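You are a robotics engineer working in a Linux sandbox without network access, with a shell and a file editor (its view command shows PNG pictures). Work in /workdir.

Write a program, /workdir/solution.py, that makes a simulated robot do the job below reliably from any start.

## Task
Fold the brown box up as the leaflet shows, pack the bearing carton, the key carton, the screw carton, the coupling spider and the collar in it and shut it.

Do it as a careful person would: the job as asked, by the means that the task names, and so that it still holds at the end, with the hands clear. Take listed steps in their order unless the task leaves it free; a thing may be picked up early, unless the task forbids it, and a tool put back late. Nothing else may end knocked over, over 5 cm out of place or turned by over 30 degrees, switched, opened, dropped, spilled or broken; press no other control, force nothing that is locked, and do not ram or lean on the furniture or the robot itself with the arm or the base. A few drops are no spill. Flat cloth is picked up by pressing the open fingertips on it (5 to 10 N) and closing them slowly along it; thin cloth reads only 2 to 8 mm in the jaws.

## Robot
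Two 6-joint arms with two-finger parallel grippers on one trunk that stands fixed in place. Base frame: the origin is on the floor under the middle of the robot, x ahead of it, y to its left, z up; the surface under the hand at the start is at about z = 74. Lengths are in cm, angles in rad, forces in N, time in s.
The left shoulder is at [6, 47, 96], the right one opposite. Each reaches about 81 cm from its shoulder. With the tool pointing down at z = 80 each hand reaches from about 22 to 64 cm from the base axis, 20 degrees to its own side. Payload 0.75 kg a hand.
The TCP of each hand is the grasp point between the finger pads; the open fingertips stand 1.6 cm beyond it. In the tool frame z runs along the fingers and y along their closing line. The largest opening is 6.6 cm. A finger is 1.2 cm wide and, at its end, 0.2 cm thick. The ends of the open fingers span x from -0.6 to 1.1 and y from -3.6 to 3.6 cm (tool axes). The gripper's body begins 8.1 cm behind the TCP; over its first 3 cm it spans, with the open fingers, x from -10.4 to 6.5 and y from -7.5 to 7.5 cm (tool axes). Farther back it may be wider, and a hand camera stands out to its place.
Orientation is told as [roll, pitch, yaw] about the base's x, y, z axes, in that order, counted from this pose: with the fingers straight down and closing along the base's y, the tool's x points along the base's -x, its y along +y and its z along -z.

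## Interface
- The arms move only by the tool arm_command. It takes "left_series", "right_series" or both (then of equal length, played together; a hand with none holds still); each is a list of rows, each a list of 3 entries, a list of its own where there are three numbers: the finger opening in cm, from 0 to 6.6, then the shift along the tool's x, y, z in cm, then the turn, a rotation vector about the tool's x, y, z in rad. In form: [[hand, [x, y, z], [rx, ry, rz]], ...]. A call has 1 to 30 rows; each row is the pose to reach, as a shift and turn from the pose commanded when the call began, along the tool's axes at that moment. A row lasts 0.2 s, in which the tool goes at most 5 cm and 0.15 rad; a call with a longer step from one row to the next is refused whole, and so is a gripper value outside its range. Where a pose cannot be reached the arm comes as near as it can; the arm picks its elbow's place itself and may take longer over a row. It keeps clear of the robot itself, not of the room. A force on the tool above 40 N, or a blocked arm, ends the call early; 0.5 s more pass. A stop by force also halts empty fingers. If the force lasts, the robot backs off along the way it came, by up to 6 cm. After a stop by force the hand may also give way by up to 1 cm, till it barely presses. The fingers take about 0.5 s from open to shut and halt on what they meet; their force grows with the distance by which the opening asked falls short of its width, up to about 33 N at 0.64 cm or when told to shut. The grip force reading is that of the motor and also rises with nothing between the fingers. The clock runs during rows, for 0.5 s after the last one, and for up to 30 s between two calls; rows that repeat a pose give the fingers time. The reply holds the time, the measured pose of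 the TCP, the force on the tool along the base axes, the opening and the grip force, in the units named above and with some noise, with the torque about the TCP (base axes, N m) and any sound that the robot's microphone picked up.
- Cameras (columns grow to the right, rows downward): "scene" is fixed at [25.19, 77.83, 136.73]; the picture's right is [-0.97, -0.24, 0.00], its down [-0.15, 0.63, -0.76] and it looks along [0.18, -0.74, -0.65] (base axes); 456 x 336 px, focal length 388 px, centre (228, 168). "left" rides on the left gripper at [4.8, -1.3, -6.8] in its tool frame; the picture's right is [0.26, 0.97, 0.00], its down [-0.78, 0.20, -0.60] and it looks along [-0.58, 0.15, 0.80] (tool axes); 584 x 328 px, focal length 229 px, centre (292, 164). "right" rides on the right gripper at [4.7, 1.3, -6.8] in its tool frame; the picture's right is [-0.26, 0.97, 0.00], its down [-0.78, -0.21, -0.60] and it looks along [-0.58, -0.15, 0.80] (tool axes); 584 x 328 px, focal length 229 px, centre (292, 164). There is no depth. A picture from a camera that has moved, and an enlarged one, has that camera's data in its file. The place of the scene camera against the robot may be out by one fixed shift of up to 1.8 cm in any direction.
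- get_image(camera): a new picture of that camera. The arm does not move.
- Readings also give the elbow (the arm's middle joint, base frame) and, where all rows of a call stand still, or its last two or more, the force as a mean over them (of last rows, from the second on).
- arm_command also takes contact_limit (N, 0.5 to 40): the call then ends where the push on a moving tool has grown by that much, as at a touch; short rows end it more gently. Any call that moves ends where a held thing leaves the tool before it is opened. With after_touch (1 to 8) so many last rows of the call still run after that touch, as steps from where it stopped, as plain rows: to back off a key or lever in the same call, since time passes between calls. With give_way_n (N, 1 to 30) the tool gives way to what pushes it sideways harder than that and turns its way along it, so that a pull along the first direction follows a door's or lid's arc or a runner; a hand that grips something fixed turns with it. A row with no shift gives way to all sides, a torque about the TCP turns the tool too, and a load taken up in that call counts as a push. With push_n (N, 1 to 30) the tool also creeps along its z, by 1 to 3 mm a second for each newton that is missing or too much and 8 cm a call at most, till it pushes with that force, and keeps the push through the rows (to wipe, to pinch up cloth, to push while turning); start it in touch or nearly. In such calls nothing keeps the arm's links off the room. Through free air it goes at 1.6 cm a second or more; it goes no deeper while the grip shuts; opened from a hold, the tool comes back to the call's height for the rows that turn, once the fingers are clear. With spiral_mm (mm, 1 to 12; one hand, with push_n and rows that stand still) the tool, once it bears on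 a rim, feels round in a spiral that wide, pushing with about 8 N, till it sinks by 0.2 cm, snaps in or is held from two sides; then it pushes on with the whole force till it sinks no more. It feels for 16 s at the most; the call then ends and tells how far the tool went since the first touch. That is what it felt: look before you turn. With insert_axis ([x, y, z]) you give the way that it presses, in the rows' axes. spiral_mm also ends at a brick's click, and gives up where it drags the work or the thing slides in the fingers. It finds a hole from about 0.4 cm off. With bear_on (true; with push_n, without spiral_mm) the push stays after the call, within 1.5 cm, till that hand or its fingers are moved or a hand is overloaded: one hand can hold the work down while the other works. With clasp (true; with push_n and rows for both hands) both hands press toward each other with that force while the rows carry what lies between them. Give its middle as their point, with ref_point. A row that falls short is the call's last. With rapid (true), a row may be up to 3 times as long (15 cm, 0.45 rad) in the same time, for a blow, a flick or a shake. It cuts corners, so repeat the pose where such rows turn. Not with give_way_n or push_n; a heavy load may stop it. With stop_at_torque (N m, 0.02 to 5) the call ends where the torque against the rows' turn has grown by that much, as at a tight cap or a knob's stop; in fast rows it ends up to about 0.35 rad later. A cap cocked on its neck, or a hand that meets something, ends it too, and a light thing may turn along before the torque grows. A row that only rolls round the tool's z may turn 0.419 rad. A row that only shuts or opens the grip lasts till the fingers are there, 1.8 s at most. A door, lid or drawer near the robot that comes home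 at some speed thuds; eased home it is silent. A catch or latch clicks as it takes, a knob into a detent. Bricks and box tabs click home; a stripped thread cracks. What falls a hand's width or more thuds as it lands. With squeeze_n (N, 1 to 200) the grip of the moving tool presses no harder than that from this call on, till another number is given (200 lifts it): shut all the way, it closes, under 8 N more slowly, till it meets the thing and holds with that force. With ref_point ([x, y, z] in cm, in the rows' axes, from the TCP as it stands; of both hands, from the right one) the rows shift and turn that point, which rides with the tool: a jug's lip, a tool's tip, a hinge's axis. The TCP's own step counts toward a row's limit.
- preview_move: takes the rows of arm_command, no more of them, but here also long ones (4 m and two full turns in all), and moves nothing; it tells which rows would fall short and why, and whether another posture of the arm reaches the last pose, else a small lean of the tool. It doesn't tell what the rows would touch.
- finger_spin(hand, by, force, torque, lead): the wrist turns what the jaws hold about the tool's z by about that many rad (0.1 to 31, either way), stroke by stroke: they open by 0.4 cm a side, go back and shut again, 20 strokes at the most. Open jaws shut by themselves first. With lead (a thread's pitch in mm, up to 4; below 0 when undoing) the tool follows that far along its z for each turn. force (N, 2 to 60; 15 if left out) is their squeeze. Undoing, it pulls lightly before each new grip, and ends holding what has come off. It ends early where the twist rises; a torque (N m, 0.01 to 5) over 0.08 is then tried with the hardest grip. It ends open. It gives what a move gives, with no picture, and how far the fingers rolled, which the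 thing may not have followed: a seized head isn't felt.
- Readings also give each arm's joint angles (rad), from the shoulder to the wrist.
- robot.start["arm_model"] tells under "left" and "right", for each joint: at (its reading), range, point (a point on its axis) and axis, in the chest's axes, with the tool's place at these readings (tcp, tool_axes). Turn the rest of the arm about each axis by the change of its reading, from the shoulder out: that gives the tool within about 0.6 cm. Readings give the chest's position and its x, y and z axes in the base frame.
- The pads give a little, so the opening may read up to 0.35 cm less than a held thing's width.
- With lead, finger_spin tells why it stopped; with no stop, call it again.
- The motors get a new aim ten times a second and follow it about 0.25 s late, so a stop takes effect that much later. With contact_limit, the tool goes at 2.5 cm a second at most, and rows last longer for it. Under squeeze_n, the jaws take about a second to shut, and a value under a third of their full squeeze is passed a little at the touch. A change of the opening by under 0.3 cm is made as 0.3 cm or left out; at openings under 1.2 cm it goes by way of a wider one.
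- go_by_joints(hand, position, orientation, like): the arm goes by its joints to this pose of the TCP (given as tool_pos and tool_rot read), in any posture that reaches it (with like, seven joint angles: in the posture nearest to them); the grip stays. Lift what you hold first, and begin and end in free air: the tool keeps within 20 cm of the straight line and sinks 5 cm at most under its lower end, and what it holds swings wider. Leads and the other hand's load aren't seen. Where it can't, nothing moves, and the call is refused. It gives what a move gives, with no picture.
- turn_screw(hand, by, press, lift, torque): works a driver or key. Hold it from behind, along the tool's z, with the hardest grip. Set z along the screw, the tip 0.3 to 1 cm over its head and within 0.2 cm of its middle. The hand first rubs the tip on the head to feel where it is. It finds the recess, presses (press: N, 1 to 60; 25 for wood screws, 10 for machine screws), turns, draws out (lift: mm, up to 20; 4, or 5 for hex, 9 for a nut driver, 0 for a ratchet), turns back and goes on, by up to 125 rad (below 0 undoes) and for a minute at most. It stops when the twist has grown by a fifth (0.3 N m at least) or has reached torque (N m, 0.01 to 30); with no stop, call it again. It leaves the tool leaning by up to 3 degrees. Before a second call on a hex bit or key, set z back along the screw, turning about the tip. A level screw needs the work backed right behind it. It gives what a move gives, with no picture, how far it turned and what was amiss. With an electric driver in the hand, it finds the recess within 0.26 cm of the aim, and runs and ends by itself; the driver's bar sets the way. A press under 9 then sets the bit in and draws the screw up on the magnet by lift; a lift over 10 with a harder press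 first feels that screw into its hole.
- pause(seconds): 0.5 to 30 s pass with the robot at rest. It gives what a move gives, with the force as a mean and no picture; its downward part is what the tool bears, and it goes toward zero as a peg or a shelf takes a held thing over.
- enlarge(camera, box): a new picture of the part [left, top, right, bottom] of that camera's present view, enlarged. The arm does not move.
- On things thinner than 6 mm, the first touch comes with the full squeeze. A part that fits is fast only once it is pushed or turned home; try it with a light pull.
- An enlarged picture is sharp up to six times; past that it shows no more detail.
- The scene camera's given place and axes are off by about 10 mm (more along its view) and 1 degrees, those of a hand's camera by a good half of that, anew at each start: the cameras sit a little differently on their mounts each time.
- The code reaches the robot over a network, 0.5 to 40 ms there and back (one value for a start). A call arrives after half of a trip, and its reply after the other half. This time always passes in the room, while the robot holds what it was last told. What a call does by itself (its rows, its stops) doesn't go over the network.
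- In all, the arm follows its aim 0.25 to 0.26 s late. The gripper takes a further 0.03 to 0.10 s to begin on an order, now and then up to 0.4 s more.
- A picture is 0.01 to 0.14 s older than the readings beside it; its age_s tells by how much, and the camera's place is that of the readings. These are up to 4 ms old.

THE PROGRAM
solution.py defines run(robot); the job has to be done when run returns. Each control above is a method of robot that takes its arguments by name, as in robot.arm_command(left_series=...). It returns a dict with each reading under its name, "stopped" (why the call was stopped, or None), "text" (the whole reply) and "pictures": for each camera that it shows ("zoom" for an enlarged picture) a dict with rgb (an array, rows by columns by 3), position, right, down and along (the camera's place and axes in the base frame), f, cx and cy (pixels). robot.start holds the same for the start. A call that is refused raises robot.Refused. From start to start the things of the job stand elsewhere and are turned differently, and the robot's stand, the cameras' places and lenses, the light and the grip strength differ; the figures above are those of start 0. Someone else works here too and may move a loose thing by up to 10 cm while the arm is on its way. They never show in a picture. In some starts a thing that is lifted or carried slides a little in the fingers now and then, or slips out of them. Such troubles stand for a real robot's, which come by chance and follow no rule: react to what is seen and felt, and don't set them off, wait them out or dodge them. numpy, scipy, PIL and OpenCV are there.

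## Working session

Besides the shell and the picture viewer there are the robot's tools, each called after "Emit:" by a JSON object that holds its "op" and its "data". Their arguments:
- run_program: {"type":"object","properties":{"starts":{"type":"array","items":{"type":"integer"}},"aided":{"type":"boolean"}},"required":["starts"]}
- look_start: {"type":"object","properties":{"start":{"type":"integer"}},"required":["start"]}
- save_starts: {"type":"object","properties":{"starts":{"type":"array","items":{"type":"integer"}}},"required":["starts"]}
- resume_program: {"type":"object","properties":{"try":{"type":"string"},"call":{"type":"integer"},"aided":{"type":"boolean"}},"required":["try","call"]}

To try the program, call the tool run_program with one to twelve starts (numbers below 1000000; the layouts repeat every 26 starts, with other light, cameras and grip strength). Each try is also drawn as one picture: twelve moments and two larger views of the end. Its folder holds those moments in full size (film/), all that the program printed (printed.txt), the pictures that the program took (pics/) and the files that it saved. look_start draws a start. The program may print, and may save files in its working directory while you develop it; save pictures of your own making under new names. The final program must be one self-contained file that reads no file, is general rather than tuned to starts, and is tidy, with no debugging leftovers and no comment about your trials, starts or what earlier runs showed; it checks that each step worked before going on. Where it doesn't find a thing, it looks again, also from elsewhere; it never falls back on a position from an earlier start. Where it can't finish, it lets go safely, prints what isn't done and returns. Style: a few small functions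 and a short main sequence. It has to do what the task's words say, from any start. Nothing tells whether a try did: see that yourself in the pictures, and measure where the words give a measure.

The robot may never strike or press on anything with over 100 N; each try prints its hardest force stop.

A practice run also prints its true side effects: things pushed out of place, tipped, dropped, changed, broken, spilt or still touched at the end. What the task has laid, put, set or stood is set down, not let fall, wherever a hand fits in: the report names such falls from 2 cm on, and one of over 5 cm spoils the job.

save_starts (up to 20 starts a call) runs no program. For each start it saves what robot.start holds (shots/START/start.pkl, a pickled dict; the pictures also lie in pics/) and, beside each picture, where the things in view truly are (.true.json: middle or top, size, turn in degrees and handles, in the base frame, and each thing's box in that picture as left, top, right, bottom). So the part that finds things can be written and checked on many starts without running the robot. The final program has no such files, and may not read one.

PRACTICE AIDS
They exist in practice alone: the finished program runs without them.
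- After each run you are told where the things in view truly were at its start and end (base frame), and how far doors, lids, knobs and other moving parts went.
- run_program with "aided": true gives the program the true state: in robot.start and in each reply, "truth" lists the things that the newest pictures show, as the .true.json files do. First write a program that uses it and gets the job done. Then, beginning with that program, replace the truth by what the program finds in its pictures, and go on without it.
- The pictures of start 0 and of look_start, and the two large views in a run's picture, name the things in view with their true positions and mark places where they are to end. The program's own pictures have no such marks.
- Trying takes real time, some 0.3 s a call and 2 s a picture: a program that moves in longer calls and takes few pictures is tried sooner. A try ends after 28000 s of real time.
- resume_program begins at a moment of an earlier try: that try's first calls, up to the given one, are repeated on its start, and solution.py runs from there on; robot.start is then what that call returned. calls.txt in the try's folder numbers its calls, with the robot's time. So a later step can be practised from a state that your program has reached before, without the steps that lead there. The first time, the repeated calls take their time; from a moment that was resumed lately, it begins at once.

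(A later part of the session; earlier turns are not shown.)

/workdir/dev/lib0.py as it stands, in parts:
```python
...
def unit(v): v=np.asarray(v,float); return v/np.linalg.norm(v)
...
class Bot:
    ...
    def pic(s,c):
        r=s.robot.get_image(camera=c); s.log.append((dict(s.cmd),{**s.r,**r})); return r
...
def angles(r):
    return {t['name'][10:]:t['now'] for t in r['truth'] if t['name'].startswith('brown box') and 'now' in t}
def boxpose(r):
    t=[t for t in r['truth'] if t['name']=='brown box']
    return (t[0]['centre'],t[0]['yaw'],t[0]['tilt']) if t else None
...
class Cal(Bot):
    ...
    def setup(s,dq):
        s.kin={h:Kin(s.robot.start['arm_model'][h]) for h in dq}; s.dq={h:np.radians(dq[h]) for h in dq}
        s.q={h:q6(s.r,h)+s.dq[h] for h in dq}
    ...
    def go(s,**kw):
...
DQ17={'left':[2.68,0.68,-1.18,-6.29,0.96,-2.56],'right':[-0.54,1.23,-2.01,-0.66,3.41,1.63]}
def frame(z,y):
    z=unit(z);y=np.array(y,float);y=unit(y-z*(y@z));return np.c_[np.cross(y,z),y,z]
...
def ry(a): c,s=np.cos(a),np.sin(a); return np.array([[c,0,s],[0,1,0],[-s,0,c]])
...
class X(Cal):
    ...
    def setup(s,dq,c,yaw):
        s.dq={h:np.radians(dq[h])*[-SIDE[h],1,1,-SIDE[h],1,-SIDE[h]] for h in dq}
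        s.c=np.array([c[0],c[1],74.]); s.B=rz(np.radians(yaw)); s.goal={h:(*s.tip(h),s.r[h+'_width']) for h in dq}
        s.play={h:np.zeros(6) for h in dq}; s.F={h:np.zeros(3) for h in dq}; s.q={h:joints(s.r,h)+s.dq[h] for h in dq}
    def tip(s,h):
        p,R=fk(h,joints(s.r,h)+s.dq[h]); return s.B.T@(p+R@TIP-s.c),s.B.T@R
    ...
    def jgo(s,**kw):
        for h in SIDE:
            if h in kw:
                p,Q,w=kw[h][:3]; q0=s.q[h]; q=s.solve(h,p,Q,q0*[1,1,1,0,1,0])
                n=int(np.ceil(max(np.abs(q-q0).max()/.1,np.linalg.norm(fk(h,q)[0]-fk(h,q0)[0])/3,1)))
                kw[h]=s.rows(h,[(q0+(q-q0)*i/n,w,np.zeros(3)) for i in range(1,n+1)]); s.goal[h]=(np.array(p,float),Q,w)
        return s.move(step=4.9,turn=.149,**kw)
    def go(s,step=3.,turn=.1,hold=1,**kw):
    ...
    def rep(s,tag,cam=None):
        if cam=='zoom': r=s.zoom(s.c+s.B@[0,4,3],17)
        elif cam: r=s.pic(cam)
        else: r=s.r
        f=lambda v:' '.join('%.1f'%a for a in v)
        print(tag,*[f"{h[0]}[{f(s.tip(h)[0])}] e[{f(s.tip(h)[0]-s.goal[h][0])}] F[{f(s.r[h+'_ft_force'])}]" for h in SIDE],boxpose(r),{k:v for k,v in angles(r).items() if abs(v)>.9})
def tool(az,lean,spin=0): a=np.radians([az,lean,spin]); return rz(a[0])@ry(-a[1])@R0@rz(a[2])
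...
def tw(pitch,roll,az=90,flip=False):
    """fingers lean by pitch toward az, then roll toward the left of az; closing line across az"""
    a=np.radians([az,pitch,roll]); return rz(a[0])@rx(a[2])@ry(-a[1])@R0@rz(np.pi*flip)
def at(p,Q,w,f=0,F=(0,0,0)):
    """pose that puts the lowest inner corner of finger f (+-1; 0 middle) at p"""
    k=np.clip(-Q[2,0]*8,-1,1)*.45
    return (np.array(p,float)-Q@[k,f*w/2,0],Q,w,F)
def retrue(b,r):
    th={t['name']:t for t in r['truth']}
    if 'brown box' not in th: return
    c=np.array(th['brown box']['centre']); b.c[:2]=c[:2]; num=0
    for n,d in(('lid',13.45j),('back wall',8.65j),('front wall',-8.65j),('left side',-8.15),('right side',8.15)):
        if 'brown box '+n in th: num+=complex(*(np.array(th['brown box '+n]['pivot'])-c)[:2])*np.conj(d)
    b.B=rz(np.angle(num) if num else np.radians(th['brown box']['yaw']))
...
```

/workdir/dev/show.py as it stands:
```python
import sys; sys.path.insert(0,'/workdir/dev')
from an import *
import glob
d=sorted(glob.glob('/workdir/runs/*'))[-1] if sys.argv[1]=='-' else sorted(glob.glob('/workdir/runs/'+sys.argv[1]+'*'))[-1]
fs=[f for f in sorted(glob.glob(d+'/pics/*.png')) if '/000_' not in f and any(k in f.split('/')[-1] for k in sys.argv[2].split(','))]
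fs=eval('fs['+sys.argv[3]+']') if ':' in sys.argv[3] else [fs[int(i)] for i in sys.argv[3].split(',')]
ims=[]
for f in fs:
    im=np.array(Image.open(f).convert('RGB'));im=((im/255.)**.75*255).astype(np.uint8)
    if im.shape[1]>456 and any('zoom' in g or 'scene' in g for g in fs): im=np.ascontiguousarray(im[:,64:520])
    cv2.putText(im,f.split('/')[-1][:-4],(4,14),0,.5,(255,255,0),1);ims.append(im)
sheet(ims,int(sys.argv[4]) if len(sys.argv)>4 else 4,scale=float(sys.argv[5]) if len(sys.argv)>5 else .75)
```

```bash
cd /workdir; cat > dev/e5.py <<'E'
def job(b,robot):
    b.setup(DQ17,[34.8,2.0],2.45)
    L=tw(20,0,-90)
    def T(roll,pitch=10): return tw(pitch,roll,0)
    def rp(tag):
        p,Q=b.tip('right'); f=lambda v:' '.join('%.2f'%a for a in v)
        a=angles(b.r); k=np.clip(-Q[2,0]*8,-1,1)*.45
        print(tag,f(p+Q@[k,-b.r['right_width']/2,0]),'F',f(b.r['right_ft_force']),boxpose(b.r),[a.get(n) for n in('inner wall','wall top','front wall')])
    b.jgo(left=at([0,4,3],L,6.6),right=at([0,-20,3],T(10),4,-1))
    b.pic('right')
    b.go(left=[at([0,4,.3],L,6.6),at([0,4,.3],L,6.6,0,[0,0,-15])],step=1)
    R=T(45,0);N=9
    b.go(right=[at([0,-19.5,3],R,4,-1)]); b.go(right=[at([0,-19.5,0],R,4,-1,[0,0,-3])],step=1); rp('down')
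    b.go(right=[at([0,-18.5,0],R,4,-1,[0,N,-3])],step=.25); rp('push')
    b.go(right=[at([0,-18.5,0],R,4,-1,[0,N,0])]); 
    for z in(.5,1,2,3,4):
        b.go(right=[at([0,-18.5+z*z/14,z],R,4,-1,[0,N,0])],step=.2); rp('z%.1f'%z)
    for v,z,w in((-16,3.5,4),(-15,3,4),(-14,2.5,4),(-13,2,2),(-12,2,0)):
        b.go(right=[at([0,v,z],R,w,-1,[0,N*(v<-15.5),0])],step=.3); rp('v%.1f'%v)
    b.rep('','zoom')
    for a in(60,90,120,150):
        b.go(right=[at([0,-15,.3],R,0,-1)],step=1); rp('rest')
        robot.pause(seconds=3); b.go(right=[at([0,-15,.3],R,0,-1)],step=1); rp('rest')
        b.go(right=[at([0,-8.65-4*np.cos(t),4*np.sin(t)],R,0,-1) for t in np.radians(np.arange(30,a+1,15))],step=1); rp('a%d'%a)
    b.rep('','zoom')
    b.go(right=[at([0,-8.65,4],R,0,-1),at([0,-15,2],R,0,-1)],step=1); rp('rest')
    for i in range(3): b.r=robot.pause(seconds=10); rp('rest')
    b.rep('','zoom')
E
cat dev/lib0.py dev/e5.py > solution.py; python dev/mock.py 17 | grep -v None
```

```text
(no output)
```

Emit:
{"op": "run_program", "data": {"starts": [17], "aided": true}}

```text
start 17: the program ran to its end; ended at 104 s after 40 calls; force stops 0; side effects: spares box is still touched; spares box inner is still touched; picture: runs/015_start17/film.png
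truly, at the start (base frame, cm): brown box middle [34.8, 2.0, 74.1], turned 2.0 degrees; bearing carton middle [59.6, 17.3, 74.9], turned -93.0 degrees; brown box inside top [34.8, 2.2, 74.3], turned 2.0 degrees; key carton middle [54.4, 9.2, 74.9], turned -106.0 degrees; screw carton middle [57.0, -0.6, 75.0], turned 59.0 degrees; coupling spider middle [59.1, -12.1, 74.8], turned 162.0 degrees; collar middle [57.5, -25.2, 74.8], turned -1.0 degrees; brown box inner wall middle [35.5, -14.5, 74.1], turned to 0.0 degrees (shut 90.0, open 0.0); brown box wall top middle [35.4, -11.8, 74.1], turned to -0.0 degrees (shut 90.0, open 0.0); brown box front wall middle [35.2, -9.0, 74.1], turned to -0.0 degrees (shut 90.0, open 0.0); brown box left front ear middle [24.7, -9.7, 74.1], turned to -0.0 degrees (shut 90.0, open 0.0); brown box lid middle [33.8, 23.6, 74.1], turned to 0.0 degrees (shut 90.0, open 0.0); brown box back wall middle [34.3, 13.1, 74.1], turned to -0.0 degrees (shut 90.0, open 0.0); brown box right front ear middle [45.8, -8.7, 74.1], turned to -0.0 degrees (shut 90.0, open 0.0); brown box right lid wing middle [43.4, 24.4, 74.1], turned to 0.0 degrees (shut 90.0, open 0.0); brown box right back ear middle [44.8, 13.5, 74.1], turned to 0.0 degrees (shut 90.0, open 0.0)
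truly, at the end (base frame, cm): brown box middle [34.9, 2.2, 74.1], turned 4.0 degrees; bearing carton middle [59.6, 17.3, 74.9], turned -93.0 degrees; brown box inside top [34.9, 2.4, 74.3], turned 4.0 degrees; key carton middle [54.4, 9.2, 74.9], turned -106.0 degrees; screw carton middle [57.0, -0.6, 75.0], turned 59.0 degrees; coupling spider middle [59.1, -12.1, 74.8], turned 162.0 degrees; collar middle [57.5, -25.2, 74.8], turned -1.0 degrees; brown box inner wall middle [36.0, -13.6, 75.8], turned to 39.0 degrees (shut 90.0, open 0.0); brown box wall top middle [35.8, -11.6, 74.2], turned to 3.1 degrees (shut 90.0, open 0.0); brown box front wall middle [35.6, -8.8, 74.2], turned to 0.0 degrees (shut 90.0, open 0.0); brown box back wall middle [34.2, 13.3, 74.1], turned to 0.1 degrees (shut 90.0, open 0.0); brown box right side middle [45.5, 2.9, 74.2], turned to 0.1 degrees (shut 90.0, open 0.0); brown box left front ear middle [25.1, -9.7, 74.2], turned to -0.0 degrees (shut 90.0, open 0.0); brown box left side middle [24.4, 1.5, 74.2], turned to 0.1 degrees (shut 90.0, open 0.0); brown box right back ear middle [44.7, 13.9, 74.2], turned to 0.1 degrees (shut 90.0, open 0.0); brown box right front ear middle [46.2, -8.3, 74.2], turned to -0.0 degrees (shut 90.0, open 0.0)
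truly, parts that move: brown box inner wall turns from 90 (shut) to 0 (open) degrees: 0 at the start, 0 to 119.3 on the way, 39 at the end; brown box wall top turns from 90 (shut) to 0 (open) degrees: -0 at the start, -0 to 46.3 on the way, 3.1 at the end; brown box front wall turns from 90 (shut) to 0 (open) degrees: -0 at the start, -0.3 to 42.7 on the way, 0 at the end; brown box left front ear turns from 90 (shut) to 0 (open) degrees: -0 at the start, -0 to -0 on the way, -0 at the end; brown box lid turns from 90 (shut) to 0 (open) degrees: 0 at the start, 0 to 0 on the way, 0 at the end; brown box back wall turns from 90 (shut) to 0 (open) degrees: -0 at the start, -0 to 0.1 on the way, 0.1 at the end; brown box right front ear turns from 90 (shut) to 0 (open) degrees: -0 at the start, -0 to -0 on the way, -0 at the end; brown box right lid wing turns from 90 (shut) to 0 (open) degrees: 0 at the start, 0 to 0 on the way, 0 at the end
```

```bash
cd /workdir; cat $(ls -d runs/* | tail -1)/out.txt;python dev/show.py - zoom 0:6 3 1
```

```text
down -0.06 -19.40 0.07 F -4.00 -3.00 6.10 ([34.8, 2.0, 74.1], 2.0, 0) [-0.0, -0.0, -0.0]
push 0.21 -18.56 0.15 F -4.10 -8.70 3.30 ([34.8, 2.0, 74.1], 2.0, 0) [-0.0, -0.0, -0.0]
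z0.5 0.35 -18.53 0.53 F 1.40 -8.10 -4.80 ([34.8, 2.0, 74.1], 2.0, 0) [0.8, 1.0, 0.9]
z1.0 0.46 -18.40 1.26 F 3.50 -5.60 -4.80 ([34.8, 2.1, 74.1], 3.0, 0) [3.4, 3.6, 2.4]
z2.0 0.52 -18.17 2.44 F 1.90 -5.20 -3.80 ([34.8, 2.1, 74.1], 3.0, 0) [6.0, 6.5, 6.6]
z3.0 0.39 -17.75 3.47 F 1.70 -4.70 -4.10 ([34.8, 2.1, 74.1], 3.0, 0) [8.2, 9.1, 10.6]
z4.0 0.43 -17.24 4.53 F 0.50 -6.50 -3.00 ([34.8, 2.1, 74.1], 3.0, 0) [11.2, 12.3, 14.0]
v-16.0 0.51 -15.78 4.69 F -7.50 -13.60 13.60 ([34.8, 2.2, 74.1], 3.0, 0) [15.8, 45.3, -0.2]
v-15.0 0.82 -15.30 4.83 F -11.90 -20.00 26.70 ([34.9, 2.3, 74.1], 4.0, 0) [18.4, 46.3, -0.3]
v-14.0 0.78 -12.48 5.00 F -3.30 -1.30 17.20 ([34.9, 2.4, 74.1], 4.0, 0) [77.4, 24.8, -0.3]
v-13.0 0.68 -11.41 4.51 F -1.60 0.70 17.30 ([34.9, 2.4, 74.1], 4.0, 0) [97.4, 19.5, -0.3]
v-12.0 0.69 -10.73 4.08 F -1.00 2.20 13.00 ([34.9, 2.4, 74.1], 4.0, 0) [102.9, 25.1, -0.2]
 l[0.2 4.0 0.6] e[0.2 0.4 0.1] F[-0.5 3.0 24.7] r[0.8 -10.7 4.1] e[0.8 1.3 2.1] F[-1.0 2.2 13.0] ([34.9, 2.4, 74.1], 4.0, 0) {'inner wall': 102.9, 'wall top': 25.1}
rest 0.77 -11.66 4.27 F 2.50 11.30 25.80 ([34.9, 2.4, 74.1], 4.0, 0) [114.6, 1.9, -0.3]
rest 0.82 -11.70 4.30 F 2.50 12.10 27.70 ([34.9, 2.3, 74.1], 4.0, 0) [115.1, 1.0, -0.3]
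a60 0.67 -10.92 4.05 F 0.20 -3.70 -0.30 ([34.9, 2.3, 74.1], 4.0, 0) [106.1, 19.9, -0.0]
rest 0.75 -11.87 4.31 F -0.80 9.40 26.90 ([34.9, 2.3, 74.1], 4.0, 0) [112.9, 0.9, -0.2]
rest 0.73 -11.92 4.32 F -0.50 9.30 29.40 ([34.9, 2.3, 74.1], 4.0, 0) [112.9, 0.4, -0.2]
a90 0.65 -9.31 4.14 F -3.70 -6.90 1.60 ([34.9, 2.3, 74.1], 4.0, 0) [106.2, 30.0, 12.5]
rest 0.74 -11.67 4.19 F 2.10 13.50 24.40 ([34.9, 2.3, 74.1], 4.0, 0) [117.0, 0.6, -0.2]
rest 0.71 -11.67 4.19 F 2.90 12.80 25.10 ([34.9, 2.3, 74.1], 4.0, 0) [116.8, 0.3, -0.2]
a120 0.59 -7.16 3.78 F -3.70 -7.80 3.90 ([34.9, 2.3, 74.1], 4.0, 0) [110.4, 31.9, 42.7]
rest 0.66 -11.51 4.15 F 3.90 14.80 23.80 ([34.9, 2.3, 74.1], 4.0, 0) [119.3, 0.3, -0.2]
rest 0.66 -11.69 4.17 F 3.50 15.40 23.90 ([34.9, 2.3, 74.1], 4.0, 0) [119.0, 0.2, -0.2]
a150 0.18 -5.22 2.38 F -3.10 -3.80 2.80 ([34.9, 2.2, 74.1], 4.0, 0) [70.2, 13.9, 11.4]
 l[0.2 3.8 0.6] e[0.2 0.2 0.2] F[-0.3 2.1 23.4] r[0.2 -5.2 2.4] e[0.2 -0.0 0.4] F[-3.1 -3.8 2.8] ([34.9, 2.2, 74.1], 4.0, 0) {'front wall': 11.4, 'inner wall': 70.2, 'wall top': 13.9}
rest 0.07 -14.69 2.35 F 2.40 3.20 -2.10 ([34.9, 2.2, 74.1], 4.0, 0) [38.6, 3.1, -0.0]
rest 0.05 -14.71 2.44 F 0.90 2.40 -2.20 ([34.9, 2.2, 74.1], 4.0, 0) [38.6, 3.1, -0.0]
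rest 0.05 -14.81 2.39 F 0.90 0.10 -1.40 ([34.9, 2.2, 74.1], 4.0, 0) [38.8, 3.1, 0.0]
rest 0.06 -14.80 2.47 F -0.20 0.70 -1.10 ([34.9, 2.2, 74.1], 4.0, 0) [39.0, 3.1, 0.0]
 l[0.2 3.8 0.6] e[0.2 0.2 0.2] F[0.0 2.2 22.3] r[0.1 -14.8 2.5] e[0.1 0.2 0.5] F[-0.2 0.7 -1.1] ([34.9, 2.2, 74.1], 4.0, 0) {'inner wall': 39.0, 'wall top': 3.1}
```

```bash
cd /workdir; cat > dev/e6.py <<'E'
def job(b,robot):
    b.setup(DQ17,[34.8,2.0],2.45)
    L=tw(20,0,-90)
    def T(roll,pitch=10): return tw(pitch,roll,0)
    def rp(tag):
        p,Q=b.tip('right'); f=lambda v:' '.join('%.1f'%a for a in v)
        a=angles(b.r); k=np.clip(-Q[2,0]*8,-1,1)*.45
        print(tag,f(p+Q@[k,-b.r['right_width']/2,0]),'F',f(b.r['right_ft_force']),[a.get(n) for n in('inner wall','wall top','front wall')])
    b.jgo(left=at([0,5,3],L,6.6),right=at([0,-20,3],T(10),4,-1))
    b.pic('right')
    b.go(left=[at([0,5,.3],L,6.6),at([0,5,.3],L,6.6,0,[0,0,-15])],step=1)
    R=T(45,0);N=9
    b.go(right=[at([0,-19.5,3],R,4,-1)]); b.go(right=[at([0,-19.5,0],R,4,-1,[0,0,-3])],step=1); rp('down')
    b.go(right=[at([0,-18.5,0],R,4,-1,[0,N,-3])],step=.25); rp('push')
    b.go(right=[at([0,-18.5,0],R,4,-1,[0,N,0])]); 
    b.go(right=[at([0,-18.5+z*z/14,z],R,4,-1,[0,N,0]) for z in (1,2,3,4)],step=.3); rp('z4')
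    def arc(a0,a1,c,r,N,w=4): return [at([0,c-r*np.cos(t),r*np.sin(t)],R,w,-1,[0,N*np.cos(t),-N*np.sin(t)]) for t in np.radians(np.linspace(a0,a1,int(abs(a1-a0)/10)+2))]
    b.go(right=arc(45,62,-13.8,4.7,N),step=.3); rp('arc')
    b.go(right=[at([0,-18,6],R,4,-1)],step=.5); rp('rest')
    b.go(right=[at([0,-21,4],R,0,-1),at([0,-20,.1],R,0,-1),at([0,-17.5,.1],R,0,-1)],step=1); rp('under')
    b.go(right=[at([0,-16,1],R,0,-1),at([0,-13,.5],R,0,-1)],step=1); rp('under')
    for a in(30,45,60,75,90,120,150):
        b.go(right=arc(20,a,-8.65,4,0,0),step=1,hold=3); rp('a%d'%a)
        b.go(right=arc(a,20,-8.65,4,0,0)+[at([0,-17,.2],R,0,-1)],step=1); rp('rest')
    b.rep('','zoom')
    for i in range(3): b.r=robot.pause(seconds=10); rp('rest')
E
cat dev/lib0.py dev/e6.py > solution.py; python dev/mock.py 17 | grep -v None
```

```text
(no output)
```

Emit:
{"op": "run_program", "data": {"starts": [17], "aided": true}}

```text
start 17: the program ran to its end; ended at 105 s after 30 calls; force stops 0; side effects: spares box is still touched; picture: runs/016_start17/film.png
truly, at the start (base frame, cm): brown box middle [34.8, 2.0, 74.1], turned 2.0 degrees; bearing carton middle [59.6, 17.3, 74.9], turned -93.0 degrees; brown box inside top [34.8, 2.2, 74.3], turned 2.0 degrees; key carton middle [54.4, 9.2, 74.9], turned -106.0 degrees; screw carton middle [57.0, -0.6, 75.0], turned 59.0 degrees; coupling spider middle [59.1, -12.1, 74.8], turned 162.0 degrees; collar middle [57.5, -25.2, 74.8], turned -1.0 degrees; brown box inner wall middle [35.5, -14.5, 74.1], turned to 0.0 degrees (shut 90.0, open 0.0); brown box wall top middle [35.4, -11.8, 74.1], turned to -0.0 degrees (shut 90.0, open 0.0); brown box front wall middle [35.2, -9.0, 74.1], turned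 to -0.0 degrees (shut 90.0, open 0.0); brown box left front ear middle [24.7, -9.7, 74.1], turned to -0.0 degrees (shut 90.0, open 0.0); brown box lid middle [33.8, 23.6, 74.1], turned to 0.0 degrees (shut 90.0, open 0.0); brown box back wall middle [34.3, 13.1, 74.1], turned to -0.0 degrees (shut 90.0, open 0.0); brown box right front ear middle [45.8, -8.7, 74.1], turned to -0.0 degrees (shut 90.0, open 0.0); brown box right lid wing middle [43.4, 24.4, 74.1], turned to 0.0 degrees (shut 90.0, open 0.0); brown box right back ear middle [44.8, 13.5, 74.1], turned to 0.0 degrees (shut 90.0, open 0.0)
truly, at the end (base frame, cm): brown box middle [34.8, 2.1, 74.1], turned 3.0 degrees; bearing carton middle [59.6, 17.3, 74.9], turned -93.0 degrees; brown box inside top [34.8, 2.2, 74.3], turned 3.0 degrees; key carton middle [54.4, 9.2, 74.9], turned -106.0 degrees; screw carton middle [57.0, -0.6, 75.0], turned 59.0 degrees; coupling spider middle [59.1, -12.1, 74.8], turned 162.0 degrees; collar middle [57.5, -25.2, 74.8], turned -1.0 degrees; brown box inner wall middle [35.7, -14.4, 74.2], turned to 0.0 degrees (shut 90.0, open 0.0); brown box wall top middle [35.5, -11.7, 74.2], turned to -0.1 degrees (shut 90.0, open 0.0); brown box back wall middle [34.3, 13.1, 74.1], turned to 0.1 degrees (shut 90.0, open 0.0); brown box front wall middle [35.4, -9.0, 74.2], turned to 0.6 degrees (shut 90.0, open 0.0); brown box right side middle [45.4, 2.6, 74.2], turned to 0.1 degrees (shut 90.0, open 0.0); brown box right back ear middle [44.8, 13.6, 74.2], turned to 0.1 degrees (shut 90.0, open 0.0); brown box left front ear middle [24.9, -9.7, 74.2], turned to -0.0 degrees (shut 90.0, open 0.0); brown box left side middle [24.3, 1.5, 74.2], turned to 0.1 degrees (shut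 90.0, open 0.0); brown box left back ear middle [23.7, 12.5, 74.2], turned to 0.2 degrees (shut 90.0, open 0.0)
truly, parts that move: brown box inner wall turns from 90 (shut) to 0 (open) degrees: 0 at the start, 0 to 13 on the way, 0 at the end; brown box wall top turns from 90 (shut) to 0 (open) degrees: -0 at the start, -0.1 to 13.4 on the way, -0.1 at the end; brown box front wall turns from 90 (shut) to 0 (open) degrees: -0 at the start, -0 to 13.6 on the way, 0.6 at the end; brown box left front ear turns from 90 (shut) to 0 (open) degrees: -0 at the start, -0 to -0 on the way, -0 at the end; brown box lid turns from 90 (shut) to 0 (open) degrees: 0 at the start, 0 to 0 on the way, 0 at the end; brown box back wall turns from 90 (shut) to 0 (open) degrees: -0 at the start, -0 to 0.1 on the way, 0.1 at the end; brown box right front ear turns from 90 (shut) to 0 (open) degrees: -0 at the start, -0 to -0 on the way, -0 at the end; brown box right lid wing turns from 90 (shut) to 0 (open) degrees: 0 at the start, 0 to 0 on the way, 0 at the end
```

```bash
cd /workdir; cat $(ls -d runs/* | tail -1)/out.txt;python dev/show.py - zoom 0:6 3 1
```

```text
down -0.0 -19.4 0.1 F -4.0 -2.5 4.9 [-0.0, -0.0, -0.0]
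push 0.2 -18.5 0.1 F -3.7 -8.1 3.0 [-0.0, -0.0, -0.0]
z4 0.4 -17.2 4.5 F 0.3 -6.0 -3.4 [11.6, 12.7, 13.6]
arc 0.5 -17.6 3.3 F 0.8 -11.0 -0.8 [13.0, 13.4, 5.2]
rest -0.1 -17.8 6.2 F 3.9 2.9 -3.5 [0.0, -0.1, 0.6]
under 0.1 -17.4 0.5 F -4.3 -2.7 2.8 [0.0, -0.1, 0.6]
under 0.1 -12.9 0.9 F -2.9 -3.1 3.7 [0.0, -0.1, 0.6]
a30 0.1 -12.2 2.1 F -0.5 -1.1 -3.7 [0.0, -0.1, 0.6]
rest 0.1 -16.7 0.7 F 1.0 0.6 1.8 [0.0, -0.1, 0.6]
a45 0.1 -11.5 3.0 F -0.2 -0.7 -3.4 [0.0, -0.1, 0.6]
rest 0.2 -16.7 0.6 F 0.8 0.9 2.7 [0.0, -0.1, 0.6]
a60 0.0 -10.7 3.6 F -0.2 -0.7 -3.9 [0.0, -0.1, 0.6]
rest 0.1 -16.7 0.6 F -0.9 0.5 2.8 [0.0, -0.1, 0.6]
a75 0.1 -9.7 4.0 F -0.4 -1.6 -2.2 [0.0, -0.1, 0.6]
rest -0.0 -16.7 0.5 F 1.6 1.4 1.7 [0.0, -0.1, 0.6]
a90 0.1 -8.7 4.4 F -3.4 -3.2 2.1 [0.0, -0.1, 0.6]
rest 0.0 -16.7 0.6 F 0.0 0.9 1.3 [0.0, -0.1, 0.6]
a120 0.2 -6.6 3.9 F -3.5 -3.6 2.4 [0.0, -0.1, 0.6]
rest 0.1 -16.7 0.6 F 1.1 1.6 1.5 [0.0, -0.1, 0.6]
a150 0.1 -5.2 2.3 F -2.0 -3.3 3.3 [0.0, -0.1, 0.6]
rest 0.2 -16.7 0.7 F 1.1 0.8 1.9 [0.0, -0.1, 0.6]
 l[0.2 4.8 0.5] e[0.2 0.2 0.1] F[-0.5 1.4 22.0] r[0.2 -16.7 0.7] e[0.2 0.3 0.5] F[1.1 0.8 1.9] ([34.8, 2.1, 74.1], 3.0, 0) {}
rest 0.0 -16.8 0.6 F 0.1 -0.2 1.3 [0.0, -0.1, 0.6]
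rest -0.0 -16.9 0.5 F 0.1 0.2 2.0 [0.0, -0.1, 0.6]
rest -0.0 -16.9 0.4 F -0.9 0.4 1.4 [0.0, -0.1, 0.6]
```

```bash
cd /workdir; python - <<'E'
s=open('dev/e6.py').read()
s=s.replace("""    b.go(right=arc(45,62,-13.8,4.7,N),step=.3); rp('arc')
    b.go(right=[at([0,-18,6],R,4,-1)],step=.5); rp('rest')
""","""    for v,z in((-16,5),(-14.5,5.5),(-13,5),(-12,4.8)):
        b.go(right=[at([0,v,z],R,4,-1)],step=.3); rp('v')
    b.go(right=[at([0,-13,8],R,4,-1),at([0,-19,8],R,4,-1)],step=.5); rp('rest')
""").replace("for i in range(3): b.r=robot.pause(seconds=10)","for i in range(1): b.r=robot.pause(seconds=20)")
open('dev/e6.py','w').write(s)
E
cat dev/lib0.py dev/e6.py > solution.py; python dev/mock.py 17 | grep -v None
```

```text
(no output)
```

Emit:
{"op": "run_program", "data": {"starts": [17], "aided": true}}

```text
start 17: the program ran to its end; ended at 102 s after 31 calls; force stops 0; side effects: spares box is still touched; picture: runs/017_start17/film.png
truly, at the start (base frame, cm): brown box middle [34.8, 2.0, 74.1], turned 2.0 degrees; bearing carton middle [59.6, 17.3, 74.9], turned -93.0 degrees; brown box inside top [34.8, 2.2, 74.3], turned 2.0 degrees; key carton middle [54.4, 9.2, 74.9], turned -106.0 degrees; screw carton middle [57.0, -0.6, 75.0], turned 59.0 degrees; coupling spider middle [59.1, -12.1, 74.8], turned 162.0 degrees; collar middle [57.5, -25.2, 74.8], turned -1.0 degrees; brown box inner wall middle [35.5, -14.5, 74.1], turned to 0.0 degrees (shut 90.0, open 0.0); brown box wall top middle [35.4, -11.8, 74.1], turned to -0.0 degrees (shut 90.0, open 0.0); brown box front wall middle [35.2, -9.0, 74.1], turned to -0.0 degrees (shut 90.0, open 0.0); brown box left front ear middle [24.7, -9.7, 74.1], turned to -0.0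 degrees (shut 90.0, open 0.0); brown box lid middle [33.8, 23.6, 74.1], turned to 0.0 degrees (shut 90.0, open 0.0); brown box back wall middle [34.3, 13.1, 74.1], turned to -0.0 degrees (shut 90.0, open 0.0); brown box right front ear middle [45.8, -8.7, 74.1], turned to -0.0 degrees (shut 90.0, open 0.0); brown box right lid wing middle [43.4, 24.4, 74.1], turned to 0.0 degrees (shut 90.0, open 0.0); brown box right back ear middle [44.8, 13.5, 74.1], turned to 0.0 degrees (shut 90.0, open 0.0)
truly, at the end (base frame, cm): brown box middle [36.3, 3.6, 74.1], turned 12.0 degrees; bearing carton middle [59.6, 17.3, 74.9], turned -93.0 degrees; key carton middle [54.4, 9.2, 74.9], turned -106.0 degrees; screw carton middle [57.0, -0.6, 75.0], turned 59.0 degrees; coupling spider middle [59.1, -12.1, 74.8], turned 162.0 degrees; collar middle [57.5, -25.2, 74.8], turned -1.0 degrees; brown box back wall middle [34.0, 14.4, 74.2], turned to 0.2 degrees (shut 90.0, open 0.0); brown box left front ear middle [28.3, -9.6, 74.2], turned to -0.0 degrees (shut 90.0, open 0.0); brown box wall top middle [38.4, -6.6, 79.0], turned to 26.2 degrees (shut 90.0, open 0.0); brown box front wall middle [38.3, -5.8, 76.4], turned to 68.4 degrees (shut 90.0, open 0.0); brown box right side middle [46.6, 5.7, 74.2], turned to 0.1 degrees (shut 90.0, open 0.0); brown box inner wall middle [38.4, -6.2, 81.6], turned to 3.8 degrees (shut 90.0, open 0.0); brown box left side middle [26.0, 1.4, 74.2], turned to 0.2 degrees (shut 90.0, open 0.0); brown box right back ear middle [44.4, 16.5, 74.2], turned to 0.1 degrees (shut 90.0, open 0.0); brown box left back ear middle [23.7, 12.2, 74.2], turned to 0.2 degrees (shut 90.0, open 0.0); brown box right front ear middle [48.9, -5.3, 74.2],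 turned to -0.0 degrees (shut 90.0, open 0.0)
truly, parts that move: brown box inner wall turns from 90 (shut) to 0 (open) degrees: 0 at the start, -3.1 to 14.3 on the way, 3.8 at the end; brown box wall top turns from 90 (shut) to 0 (open) degrees: -0 at the start, -0 to 55 on the way, 26.2 at the end; brown box front wall turns from 90 (shut) to 0 (open) degrees: -0 at the start, -0.2 to 132.3 on the way, 68.4 at the end; brown box left front ear turns from 90 (shut) to 0 (open) degrees: -0 at the start, -0 to -0 on the way, -0 at the end; brown box lid turns from 90 (shut) to 0 (open) degrees: 0 at the start, 0 to 0 on the way, 0 at the end; brown box back wall turns from 90 (shut) to 0 (open) degrees: -0 at the start, -0 to 0.2 on the way, 0.2 at the end; brown box right front ear turns from 90 (shut) to 0 (open) degrees: -0 at the start, -0 to -0 on the way, -0 at the end; brown box right lid wing turns from 90 (shut) to 0 (open) degrees: 0 at the start, 0 to 0 on the way, 0 at the end
```

```bash
cd /workdir; cat $(ls -d runs/* | tail -1)/out.txt;python dev/show.py - zoom 0:6 3 1
```

```text
down -0.1 -19.4 0.1 F -4.8 -3.3 5.0 [-0.0, -0.0, -0.0]
push 0.2 -18.5 0.2 F -4.2 -8.6 3.0 [-0.0, -0.0, -0.0]
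z4 0.4 -17.2 4.4 F -1.0 -6.6 -3.3 [11.6, 12.7, 13.0]
v 0.5 -16.8 5.0 F -0.6 -6.7 -1.6 [14.3, 16.7, 13.4]
v 0.0 -14.5 5.8 F -2.2 -1.5 -1.9 [-1.5, 11.9, -0.0]
v 0.1 -13.0 5.3 F -4.6 -3.5 2.0 [-1.5, 11.9, -0.0]
v 0.1 -11.9 5.1 F -3.6 -3.6 2.1 [-1.5, 11.9, -0.0]
rest -0.1 -18.9 8.2 F 4.0 2.8 -3.8 [-1.5, 11.9, -0.0]
under 0.4 -18.4 0.1 F -5.3 -11.4 4.3 [-1.9, 8.4, -0.1]
under 2.8 -17.4 -0.0 F -5.1 -29.8 8.0 [-3.1, 8.6, -0.1]
a30 3.6 -16.4 2.0 F -2.1 -29.2 8.9 [6.2, 22.7, -0.2]
rest 1.0 -17.1 0.8 F 3.2 -0.8 2.2 [2.6, 16.6, -0.0]
a45 1.4 -12.4 3.4 F 0.0 -5.4 0.0 [11.9, 55.0, 13.2]
rest 0.2 -16.6 0.7 F 1.2 1.3 0.8 [3.9, 26.3, 1.0]
a60 0.6 -11.7 3.2 F 0.2 -6.5 -3.5 [4.3, 36.0, 32.3]
rest 0.0 -16.8 0.6 F 0.6 1.4 1.7 [3.9, 26.4, 13.3]
a75 0.4 -10.5 3.6 F -1.2 -6.6 -2.7 [3.9, 27.1, 49.1]
rest 0.0 -16.7 0.6 F 0.8 0.5 1.1 [4.0, 26.4, 22.2]
a90 -0.0 -8.7 4.6 F -6.8 -9.4 10.3 [3.9, 26.6, 75.2]
rest 0.0 -16.8 0.6 F 0.6 0.1 2.2 [3.9, 26.5, 35.9]
a120 0.6 -7.3 3.6 F -2.9 -6.2 2.7 [3.9, 26.3, 93.4]
rest 0.1 -16.7 0.6 F 0.9 0.4 2.6 [3.8, 26.3, 46.2]
a150 0.4 -5.1 2.7 F -3.8 -5.2 5.7 [3.8, 26.2, 132.3]
rest 0.1 -16.7 0.6 F 0.5 0.5 3.4 [3.8, 26.2, 68.4]
 l[0.9 5.7 0.6] e[0.9 1.1 0.1] F[-1.1 8.8 26.4] r[0.1 -16.7 0.6] e[0.1 0.3 0.4] F[0.5 0.5 3.4] ([36.3, 3.7, 74.1], 12.0, 0) {'wall top': 26.2, 'front wall': 68.4, 'inner wall': 3.8}
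rest -0.1 -16.8 0.4 F -1.3 0.7 2.0 [3.8, 26.2, 68.4]
```

```bash
cd /workdir
cat > dev/e7.py <<'E'
def job(b,robot):
    b.setup(DQ17,[34.8,2.0],2.45)
    def crease(h,name,c,az,L,flip,pitch=0):
        n=np.array([np.cos(np.radians(az)),np.sin(np.radians(az)),0]); c=np.array([*c,0.]); Z=np.array([0,0,1.])
        def pose(A,B,F=0,dw=0):
            A=c+A[0]*n+A[1]*Z; B=c+B[0]*n+B[1]*Z; y=unit(B-A); z=n*y[2]-Z*(y@n)
            Q=frame(z,y*flip)@ry(np.radians(pitch))
            return ((A+B)/2-Q@[np.sign(-Q[2,0])*.45*(pitch!=0),0,0],Q,max(0,np.linalg.norm(B-A)+dw),[0,0,-F])
        def P(t,r,off=0): t=np.radians(t); return np.array([r*np.cos(t)+off*np.sin(t),.15+r*np.sin(t)-off*np.cos(t)])
        def go(tag,wp,**k):
            b.go(**{h:wp},**k); f=lambda v:' '.join('%.1f'%a for a in v)
            print(tag,'e',f(b.tip(h)[0]-b.goal[h][0]),'F',f(b.r[h+'_ft_force']),'w %.2f/%.2f'%(b.r[h+'_width'],b.goal[h][2]),b.r[h+'_finger_force'],boxpose(b.r),angles(b.r).get(name))
        a=6.6-L-.6; A=(-a,.3)
        b.jgo(**{h:pose((-a,6.3),(6.6-a,6.05))}); retrue(b,b.pic(h))
        go('down',[pose(A,(6.6-a,.05)),pose(A,(6.6-a,.05),15)],step=1.5)
        go('grip',[pose(A,(L,.05),15,-.9)],squeeze_n=12,hold=3)
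        for t0,t1 in((0,10),(10,30),(30,70)): go('s1 %d'%t1,[pose(A,P(t,L,.1),15,-.9) for t in np.arange(t0+5,t1+1,5)],turn=.06)
        go('open',[pose(A,(5.5-a,3.9),5),pose((-a,1),(6.6-a,1))],squeeze_n=200)
        retrue(b,b.r)
        a=6.6-L*np.cos(.55)-.6; A=np.array((-a,.3)); d=L*np.sin(.55)
        go('down',[pose((-a,1),(6.6-a,1)),pose(A,(6.6-a,.3)),pose(A,(6.6-a,.3),12)],step=1)
        def s2(t):
            e=P(t,L,.15)-A; dd=d-.6*min(1,(t-31)/40); w=np.sqrt(e@e-dd*dd); ro=np.arctan2(e[1],e[0])-np.arctan2(dd,w)
            if ro>.85: ro=.85; w=e@[np.cos(ro),np.sin(ro)]
            return pose(A,A+(w-.2)*np.array([np.cos(ro),np.sin(ro)]),12)
        for t0,t1 in((25,65),(65,95),(95,125)): go('s2 %d'%t1,[s2(t) for t in np.arange(t0+10,t1+1,10)],turn=.08)
        go('open',[pose(A,(5.5-a,3.9),5),pose((-a,1),(6.-a,3.5))])
        retrue(b,b.r)
        r=L-1.2; B=P(60,r,.6); a=np.sqrt(6.6**2-(B[1]-.3)**2)-B[0]; A=np.array((-a,.3))
        go('down',[pose(A+[0,.7],B+[0,.7]),pose(A,B),pose(A,B,12)],step=1)
        go('s3',[pose(A,P(t,r,.15),12) for t in range(65,116,10)],turn=.08)
        def s3(t,w,ro,F=0): B=P(t,r-.3,.15); return pose(B-w*np.array([np.cos(ro),np.sin(ro)]),B,F)
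        go('s3 135',[s3(125,4.5,.6),s3(135,5,.35)],turn=.08)
        for t in(150,165,180): go('s3 %d'%t,[s3(t,5,-.1)],turn=.08)
        go('press',[s3(180,5,-.1,10)])
        go('up',[s3(150,5,-.1),pose((-6,6),(-1,6))],step=1)
        b.rep('','zoom')
        go('up',[pose((-6,12),(-1,12))])
    crease('left','right lid wing',(7.7,23),0,4.1,1)
    crease('right','right side',(8.15,-5),0,4.85,-1,-10)
E
cat dev/lib0.py dev/e7.py > solution.py; python dev/mock.py 17 | grep -v None
```

```text
call 35 platform 1.8 hands 12.1 q5 0.44
```

Emit:
{"op": "run_program", "data": {"starts": [17], "aided": true}}

```text
start 17: the program ran to its end; ended at 84 s after 46 calls; force stops 0; side effects: none; picture: runs/018_start17/film.png
truly, at the start (base frame, cm): brown box middle [34.8, 2.0, 74.1], turned 2.0 degrees; bearing carton middle [59.6, 17.3, 74.9], turned -93.0 degrees; brown box inside top [34.8, 2.2, 74.3], turned 2.0 degrees; key carton middle [54.4, 9.2, 74.9], turned -106.0 degrees; screw carton middle [57.0, -0.6, 75.0], turned 59.0 degrees; coupling spider middle [59.1, -12.1, 74.8], turned 162.0 degrees; collar middle [57.5, -25.2, 74.8], turned -1.0 degrees; brown box inner wall middle [35.5, -14.5, 74.1], turned to 0.0 degrees (shut 90.0, open 0.0); brown box wall top middle [35.4, -11.8, 74.1], turned to -0.0 degrees (shut 90.0, open 0.0); brown box front wall middle [35.2, -9.0, 74.1], turned to -0.0 degrees (shut 90.0, open 0.0); brown box left front ear middle [24.7, -9.7, 74.1], turned to -0.0 degrees (shut 90.0, open 0.0); brown box lid middle [33.8, 23.6, 74.1], turned to 0.0 degrees (shut 90.0, open 0.0); brown box back wall middle [34.3, 13.1, 74.1], turned to -0.0 degrees (shut 90.0, open 0.0); brown box right front ear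 middle [45.8, -8.7, 74.1], turned to -0.0 degrees (shut 90.0, open 0.0); brown box right lid wing middle [43.4, 24.4, 74.1], turned to 0.0 degrees (shut 90.0, open 0.0); brown box right back ear middle [44.8, 13.5, 74.1], turned to 0.0 degrees (shut 90.0, open 0.0)
truly, at the end (base frame, cm): brown box middle [31.4, 1.7, 74.2], turned 2.0 degrees; bearing carton middle [59.6, 17.3, 74.9], turned -93.0 degrees; brown box inside top [31.4, 1.9, 74.3], turned 2.0 degrees; key carton middle [54.4, 9.2, 74.9], turned -106.0 degrees; screw carton middle [57.0, -0.6, 75.0], turned 59.0 degrees; coupling spider middle [59.1, -12.1, 74.8], turned 162.0 degrees; collar middle [57.5, -25.2, 74.8], turned -1.0 degrees; brown box right lid wing middle [40.1, 24.0, 74.2], turned to 0.3 degrees (shut 90.0, open 0.0); brown box right side middle [42.0, 2.1, 74.2], turned to 0.3 degrees (shut 90.0, open 0.0); brown box lid middle [30.6, 23.3, 74.1], turned to 0.0 degrees (shut 90.0, open 0.0); brown box right front ear middle [42.4, -9.1, 74.2], turned to 0.3 degrees (shut 90.0, open 0.0); brown box front wall middle [31.9, -9.3, 74.2], turned to 0.1 degrees (shut 90.0, open 0.0); brown box wall top middle [32.0, -12.1, 74.2], turned to -0.0 degrees (shut 90.0, open 0.0); brown box lid flap middle [30.2, 33.4, 74.2], turned to 0.3 degrees (shut 90.0, open 0.0); yellow hex key middle [30.5, 41.5, 80.0], turned -90.0 degrees; brown box right back ear middle [41.5, 13.2, 74.2], turned to 0.2 degrees (shut 90.0, open 0.0)
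truly, parts that move: brown box inner wall turns from 90 (shut) to 0 (open) degrees: 0 at the start, 0 to 0 on the way, -0 at the end; brown box wall top turns from 90 (shut) to 0 (open) degrees: -0 at the start, -0 to -0 on the way, -0 at the end; brown box front wall turns from 90 (shut) to 0 (open) degrees: -0 at the start, -0 to 0.2 on the way, 0.1 at the end; brown box left front ear turns from 90 (shut) to 0 (open) degrees: -0 at the start, -0 to 0.2 on the way, 0.2 at the end; brown box lid turns from 90 (shut) to 0 (open) degrees: 0 at the start, -0.1 to 0.1 on the way, 0 at the end; brown box back wall turns from 90 (shut) to 0 (open) degrees: -0 at the start, -0.1 to 0.1 on the way, -0 at the end; brown box right front ear turns from 90 (shut) to 0 (open) degrees: -0 at the start, -0 to 0.3 on the way, 0.3 at the end; brown box right lid wing turns from 90 (shut) to 0 (open) degrees: 0 at the start, 0 to 11 on the way, 0.3 at the end
```

```bash
cd /workdir; cat $(ls -d runs/* | tail -1)/out.txt;python dev/show.py - zoom 0:6 3 1
```

```text
down e -0.2 -0.2 0.1 F -0.4 0.4 19.5 w 6.58/6.60 0.0 ([34.8, 2.0, 74.2], 2.0, 0) 0.1
grip e -0.1 -0.1 0.1 F 2.8 -2.5 15.3 w 5.99/5.11 12.1 ([34.8, 2.0, 74.2], 2.0, 0) 0.4
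s1 10 e -0.1 -0.2 0.1 F 5.2 -3.4 11.6 w 5.94/5.07 11.8 ([34.8, 2.0, 74.2], 2.0, 0) 11.0
s1 30 e -0.3 -0.1 -0.1 F 1.1 -3.6 11.8 w 4.90/4.89 0.1 ([34.8, 2.1, 74.2], 2.0, 0) 0.1
s1 70 e 0.1 -0.6 0.1 F 4.0 -3.9 14.7 w 3.86/4.10 0.0 ([34.8, 2.2, 74.2], 2.0, 0) 0.1
open e -0.0 -0.3 0.4 F -6.1 1.3 1.3 w 6.58/6.60 0.1 ([34.6, 2.3, 74.2], 3.0, 0) 0.3
down e -0.0 -0.1 0.1 F 1.0 -0.8 14.1 w 6.52/6.60 0.0 ([34.6, 2.3, 74.2], 3.0, 0) 0.3
s2 65 e 0.3 -0.0 0.2 F 5.9 -3.6 5.7 w 5.24/5.16 0.0 ([34.6, 2.4, 74.2], 3.0, 0) 0.1
s2 95 e 0.3 -0.4 0.4 F 2.2 -1.6 17.1 w 3.89/4.10 0.0 ([34.5, 2.5, 74.2], 3.0, 0) 0.1
s2 125 e 0.4 -0.4 0.5 F 5.2 -3.5 14.6 w 2.21/2.46 0.0 ([34.6, 2.7, 74.2], 3.0, 0) 0.1
open e -0.1 -0.2 0.2 F -0.6 1.5 -3.3 w 6.61/6.50 0.1 ([34.3, 2.8, 74.2], 3.0, 0) 0.2
down e -0.1 -0.0 0.1 F -0.1 -0.7 17.9 w 6.52/6.60 0.0 ([34.3, 2.8, 74.2], 3.0, 0) 0.2
s3 e 0.4 -0.3 0.4 F 4.0 -2.8 12.5 w 3.92/4.09 0.1 ([34.4, 2.9, 74.2], 3.0, 0) 0.2
s3 135 e 0.1 -0.3 0.3 F -0.9 0.9 -3.7 w 4.84/5.00 0.2 ([33.6, 2.8, 74.2], 4.0, 0) 0.2
s3 150 e 0.0 -0.3 0.3 F -5.5 2.1 0.9 w 4.84/5.00 0.0 ([33.6, 2.8, 74.2], 4.0, 0) 0.2
s3 165 e 0.2 -0.2 0.4 F 2.3 -0.9 2.5 w 4.84/5.00 0.0 ([33.6, 2.8, 74.2], 4.0, 0) 0.2
s3 180 e 0.3 -0.2 0.4 F 1.3 -0.3 2.3 w 4.84/5.00 0.1 ([33.6, 2.8, 74.2], 4.0, 0) 0.2
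press e 0.0 -0.1 0.1 F 0.4 0.2 10.8 w 4.87/5.00 0.7 ([33.6, 2.8, 74.2], 4.0, 0) 0.2
up e 0.1 -0.0 0.3 F 3.5 -1.7 -1.7 w 4.84/5.00 0.0 ([33.6, 2.8, 74.1], 4.0, 0) 0.2
 l[4.3 23.0 6.3] e[0.1 -0.0 0.3] F[3.5 -1.7 -1.7] r[-2.4 -16.3 23.8] e[0.3 -0.8 -0.1] F[-0.4 0.9 0.1] ([33.6, 2.8, 74.1], 4.0, 0) {}
up e -0.1 0.1 0.0 F -0.9 1.0 -3.4 w 4.84/5.00 0.0 ([33.6, 2.8, 74.1], 4.0, 0) 0.2
down e -0.0 -0.2 -0.4 F -5.7 -7.1 19.2 w 6.55/6.60 0.0 ([33.6, 2.8, 74.1], 4.0, 0) 0.1
grip e 0.2 -0.4 -0.4 F 3.6 1.5 13.5 w 5.66/5.11 11.7 ([33.7, 2.7, 74.1], 5.0, 0) 0.1
s1 10 e 0.3 -0.3 -0.4 F 7.5 8.4 11.3 w 5.57/5.07 10.3 ([33.7, 2.7, 74.1], 5.0, 0) 9.4
s1 30 e 0.2 -0.3 -0.4 F 6.2 6.7 10.8 w 5.01/4.93 0.1 ([33.6, 2.7, 74.1], 4.0, 0) 0.0
s1 70 e 0.2 -0.5 -0.6 F 2.6 3.1 14.7 w 4.45/4.35 0.1 ([33.6, 2.6, 74.1], 4.0, 0) 0.0
open e 0.1 0.1 0.2 F -7.7 -8.0 1.7 w 6.55/6.60 0.0 ([33.1, 2.5, 74.2], 4.0, 0) 0.1
down e 0.2 -0.3 -0.4 F 3.3 2.1 15.6 w 6.52/6.60 0.2 ([33.1, 2.5, 74.1], 4.0, 0) 0.1
s2 65 e 0.4 -0.5 -0.2 F 5.7 4.6 7.6 w 5.24/5.26 0.1 ([32.7, 2.3, 74.1], 3.0, 0) 0.2
s2 95 e 0.3 -0.5 -0.3 F -0.2 -0.7 15.9 w 4.17/4.36 0.0 ([32.8, 2.3, 74.1], 3.0, 0) 0.2
s2 125 e 0.5 -0.5 -0.3 F 2.6 1.3 13.4 w 1.99/2.21 0.1 ([33.0, 2.2, 74.1], 4.0, 0) 0.2
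open e -0.0 0.0 0.2 F -4.2 -5.2 2.0 w 6.52/6.50 0.1 ([32.5, 2.1, 74.2], 3.0, 0) 0.4
down e -0.0 -0.2 -0.3 F 0.2 -0.3 15.3 w 6.41/6.60 0.1 ([32.5, 2.1, 74.1], 3.0, 0) 0.4
s3 e 0.2 -0.3 -0.2 F -1.7 0.6 15.3 w 4.00/3.94 0.1 ([32.7, 2.1, 74.1], 4.0, 0) 0.4
s3 135 e 0.1 -0.0 0.2 F -2.5 -2.8 -1.5 w 5.01/5.00 0.0 ([31.5, 1.8, 74.2], 2.0, 0) 0.4
s3 150 e 0.1 0.1 0.3 F -5.8 -6.1 2.1 w 5.01/5.00 0.1 ([31.5, 1.8, 74.2], 2.0, 0) 0.4
s3 165 e 0.3 -0.0 0.4 F 0.5 -0.3 1.7 w 5.01/5.00 0.1 ([31.5, 1.8, 74.2], 2.0, 0) 0.4
s3 180 e 0.2 0.0 0.3 F 1.1 1.0 2.3 w 5.01/5.00 0.1 ([31.5, 1.8, 74.2], 2.0, 0) 0.4
press e 0.1 -0.2 -0.4 F 1.8 2.0 11.0 w 4.98/5.00 0.1 ([31.5, 1.8, 74.1], 2.0, 0) 0.3
up e 0.0 -0.2 -0.3 F 0.5 -0.3 -3.8 w 5.01/5.00 0.0 ([31.4, 1.7, 74.2], 2.0, 0) 0.3
 l[6.5 23.3 12.7] e[2.3 0.3 0.7] F[1.1 -1.0 -0.3] r[4.7 -4.8 5.8] e[0.0 -0.2 -0.3] F[0.5 -0.3 -3.8] ([31.4, 1.7, 74.2], 2.0, 0) {}
up e 0.1 -0.2 -0.2 F 0.1 0.2 -3.6 w 5.01/5.00 0.1 ([31.4, 1.7, 74.2], 2.0, 0) 0.3
```

```bash
cd /workdir; python - <<'E'
s=open('dev/e7.py').read()
s=s.replace("max(0,np.linalg.norm(B-A)+dw)","3.8 if dw else np.linalg.norm(B-A)")
s=s.replace("((0,10),(10,30),(30,70))","((0,20),(20,70))")
s=s.replace("        go('open',[pose(A,(5.5-a,3.9),5),pose((-a,1),(6.6-a,1))],squeeze_n=200)\n","        go('open',[pose(A,(5.5-a,3.9),5),pose((-a,1),(6.6-a,1))],squeeze_n=200)\n        if angles(b.r).get(name,99)<10: go('up',[pose((-6,12),(-1,12))]); return\n")
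s=s.replace("    crease('right'","    b.jgo(left=([0,25,20],tool(0,0),6.6))\n    crease('right'")
open('dev/e7.py','w').write(s)
E
cat dev/lib0.py dev/e7.py > solution.py; python dev/mock.py 17 | grep -v None
```

```text
call 34 platform 1.8 hands 17.7 q5 0.44
```

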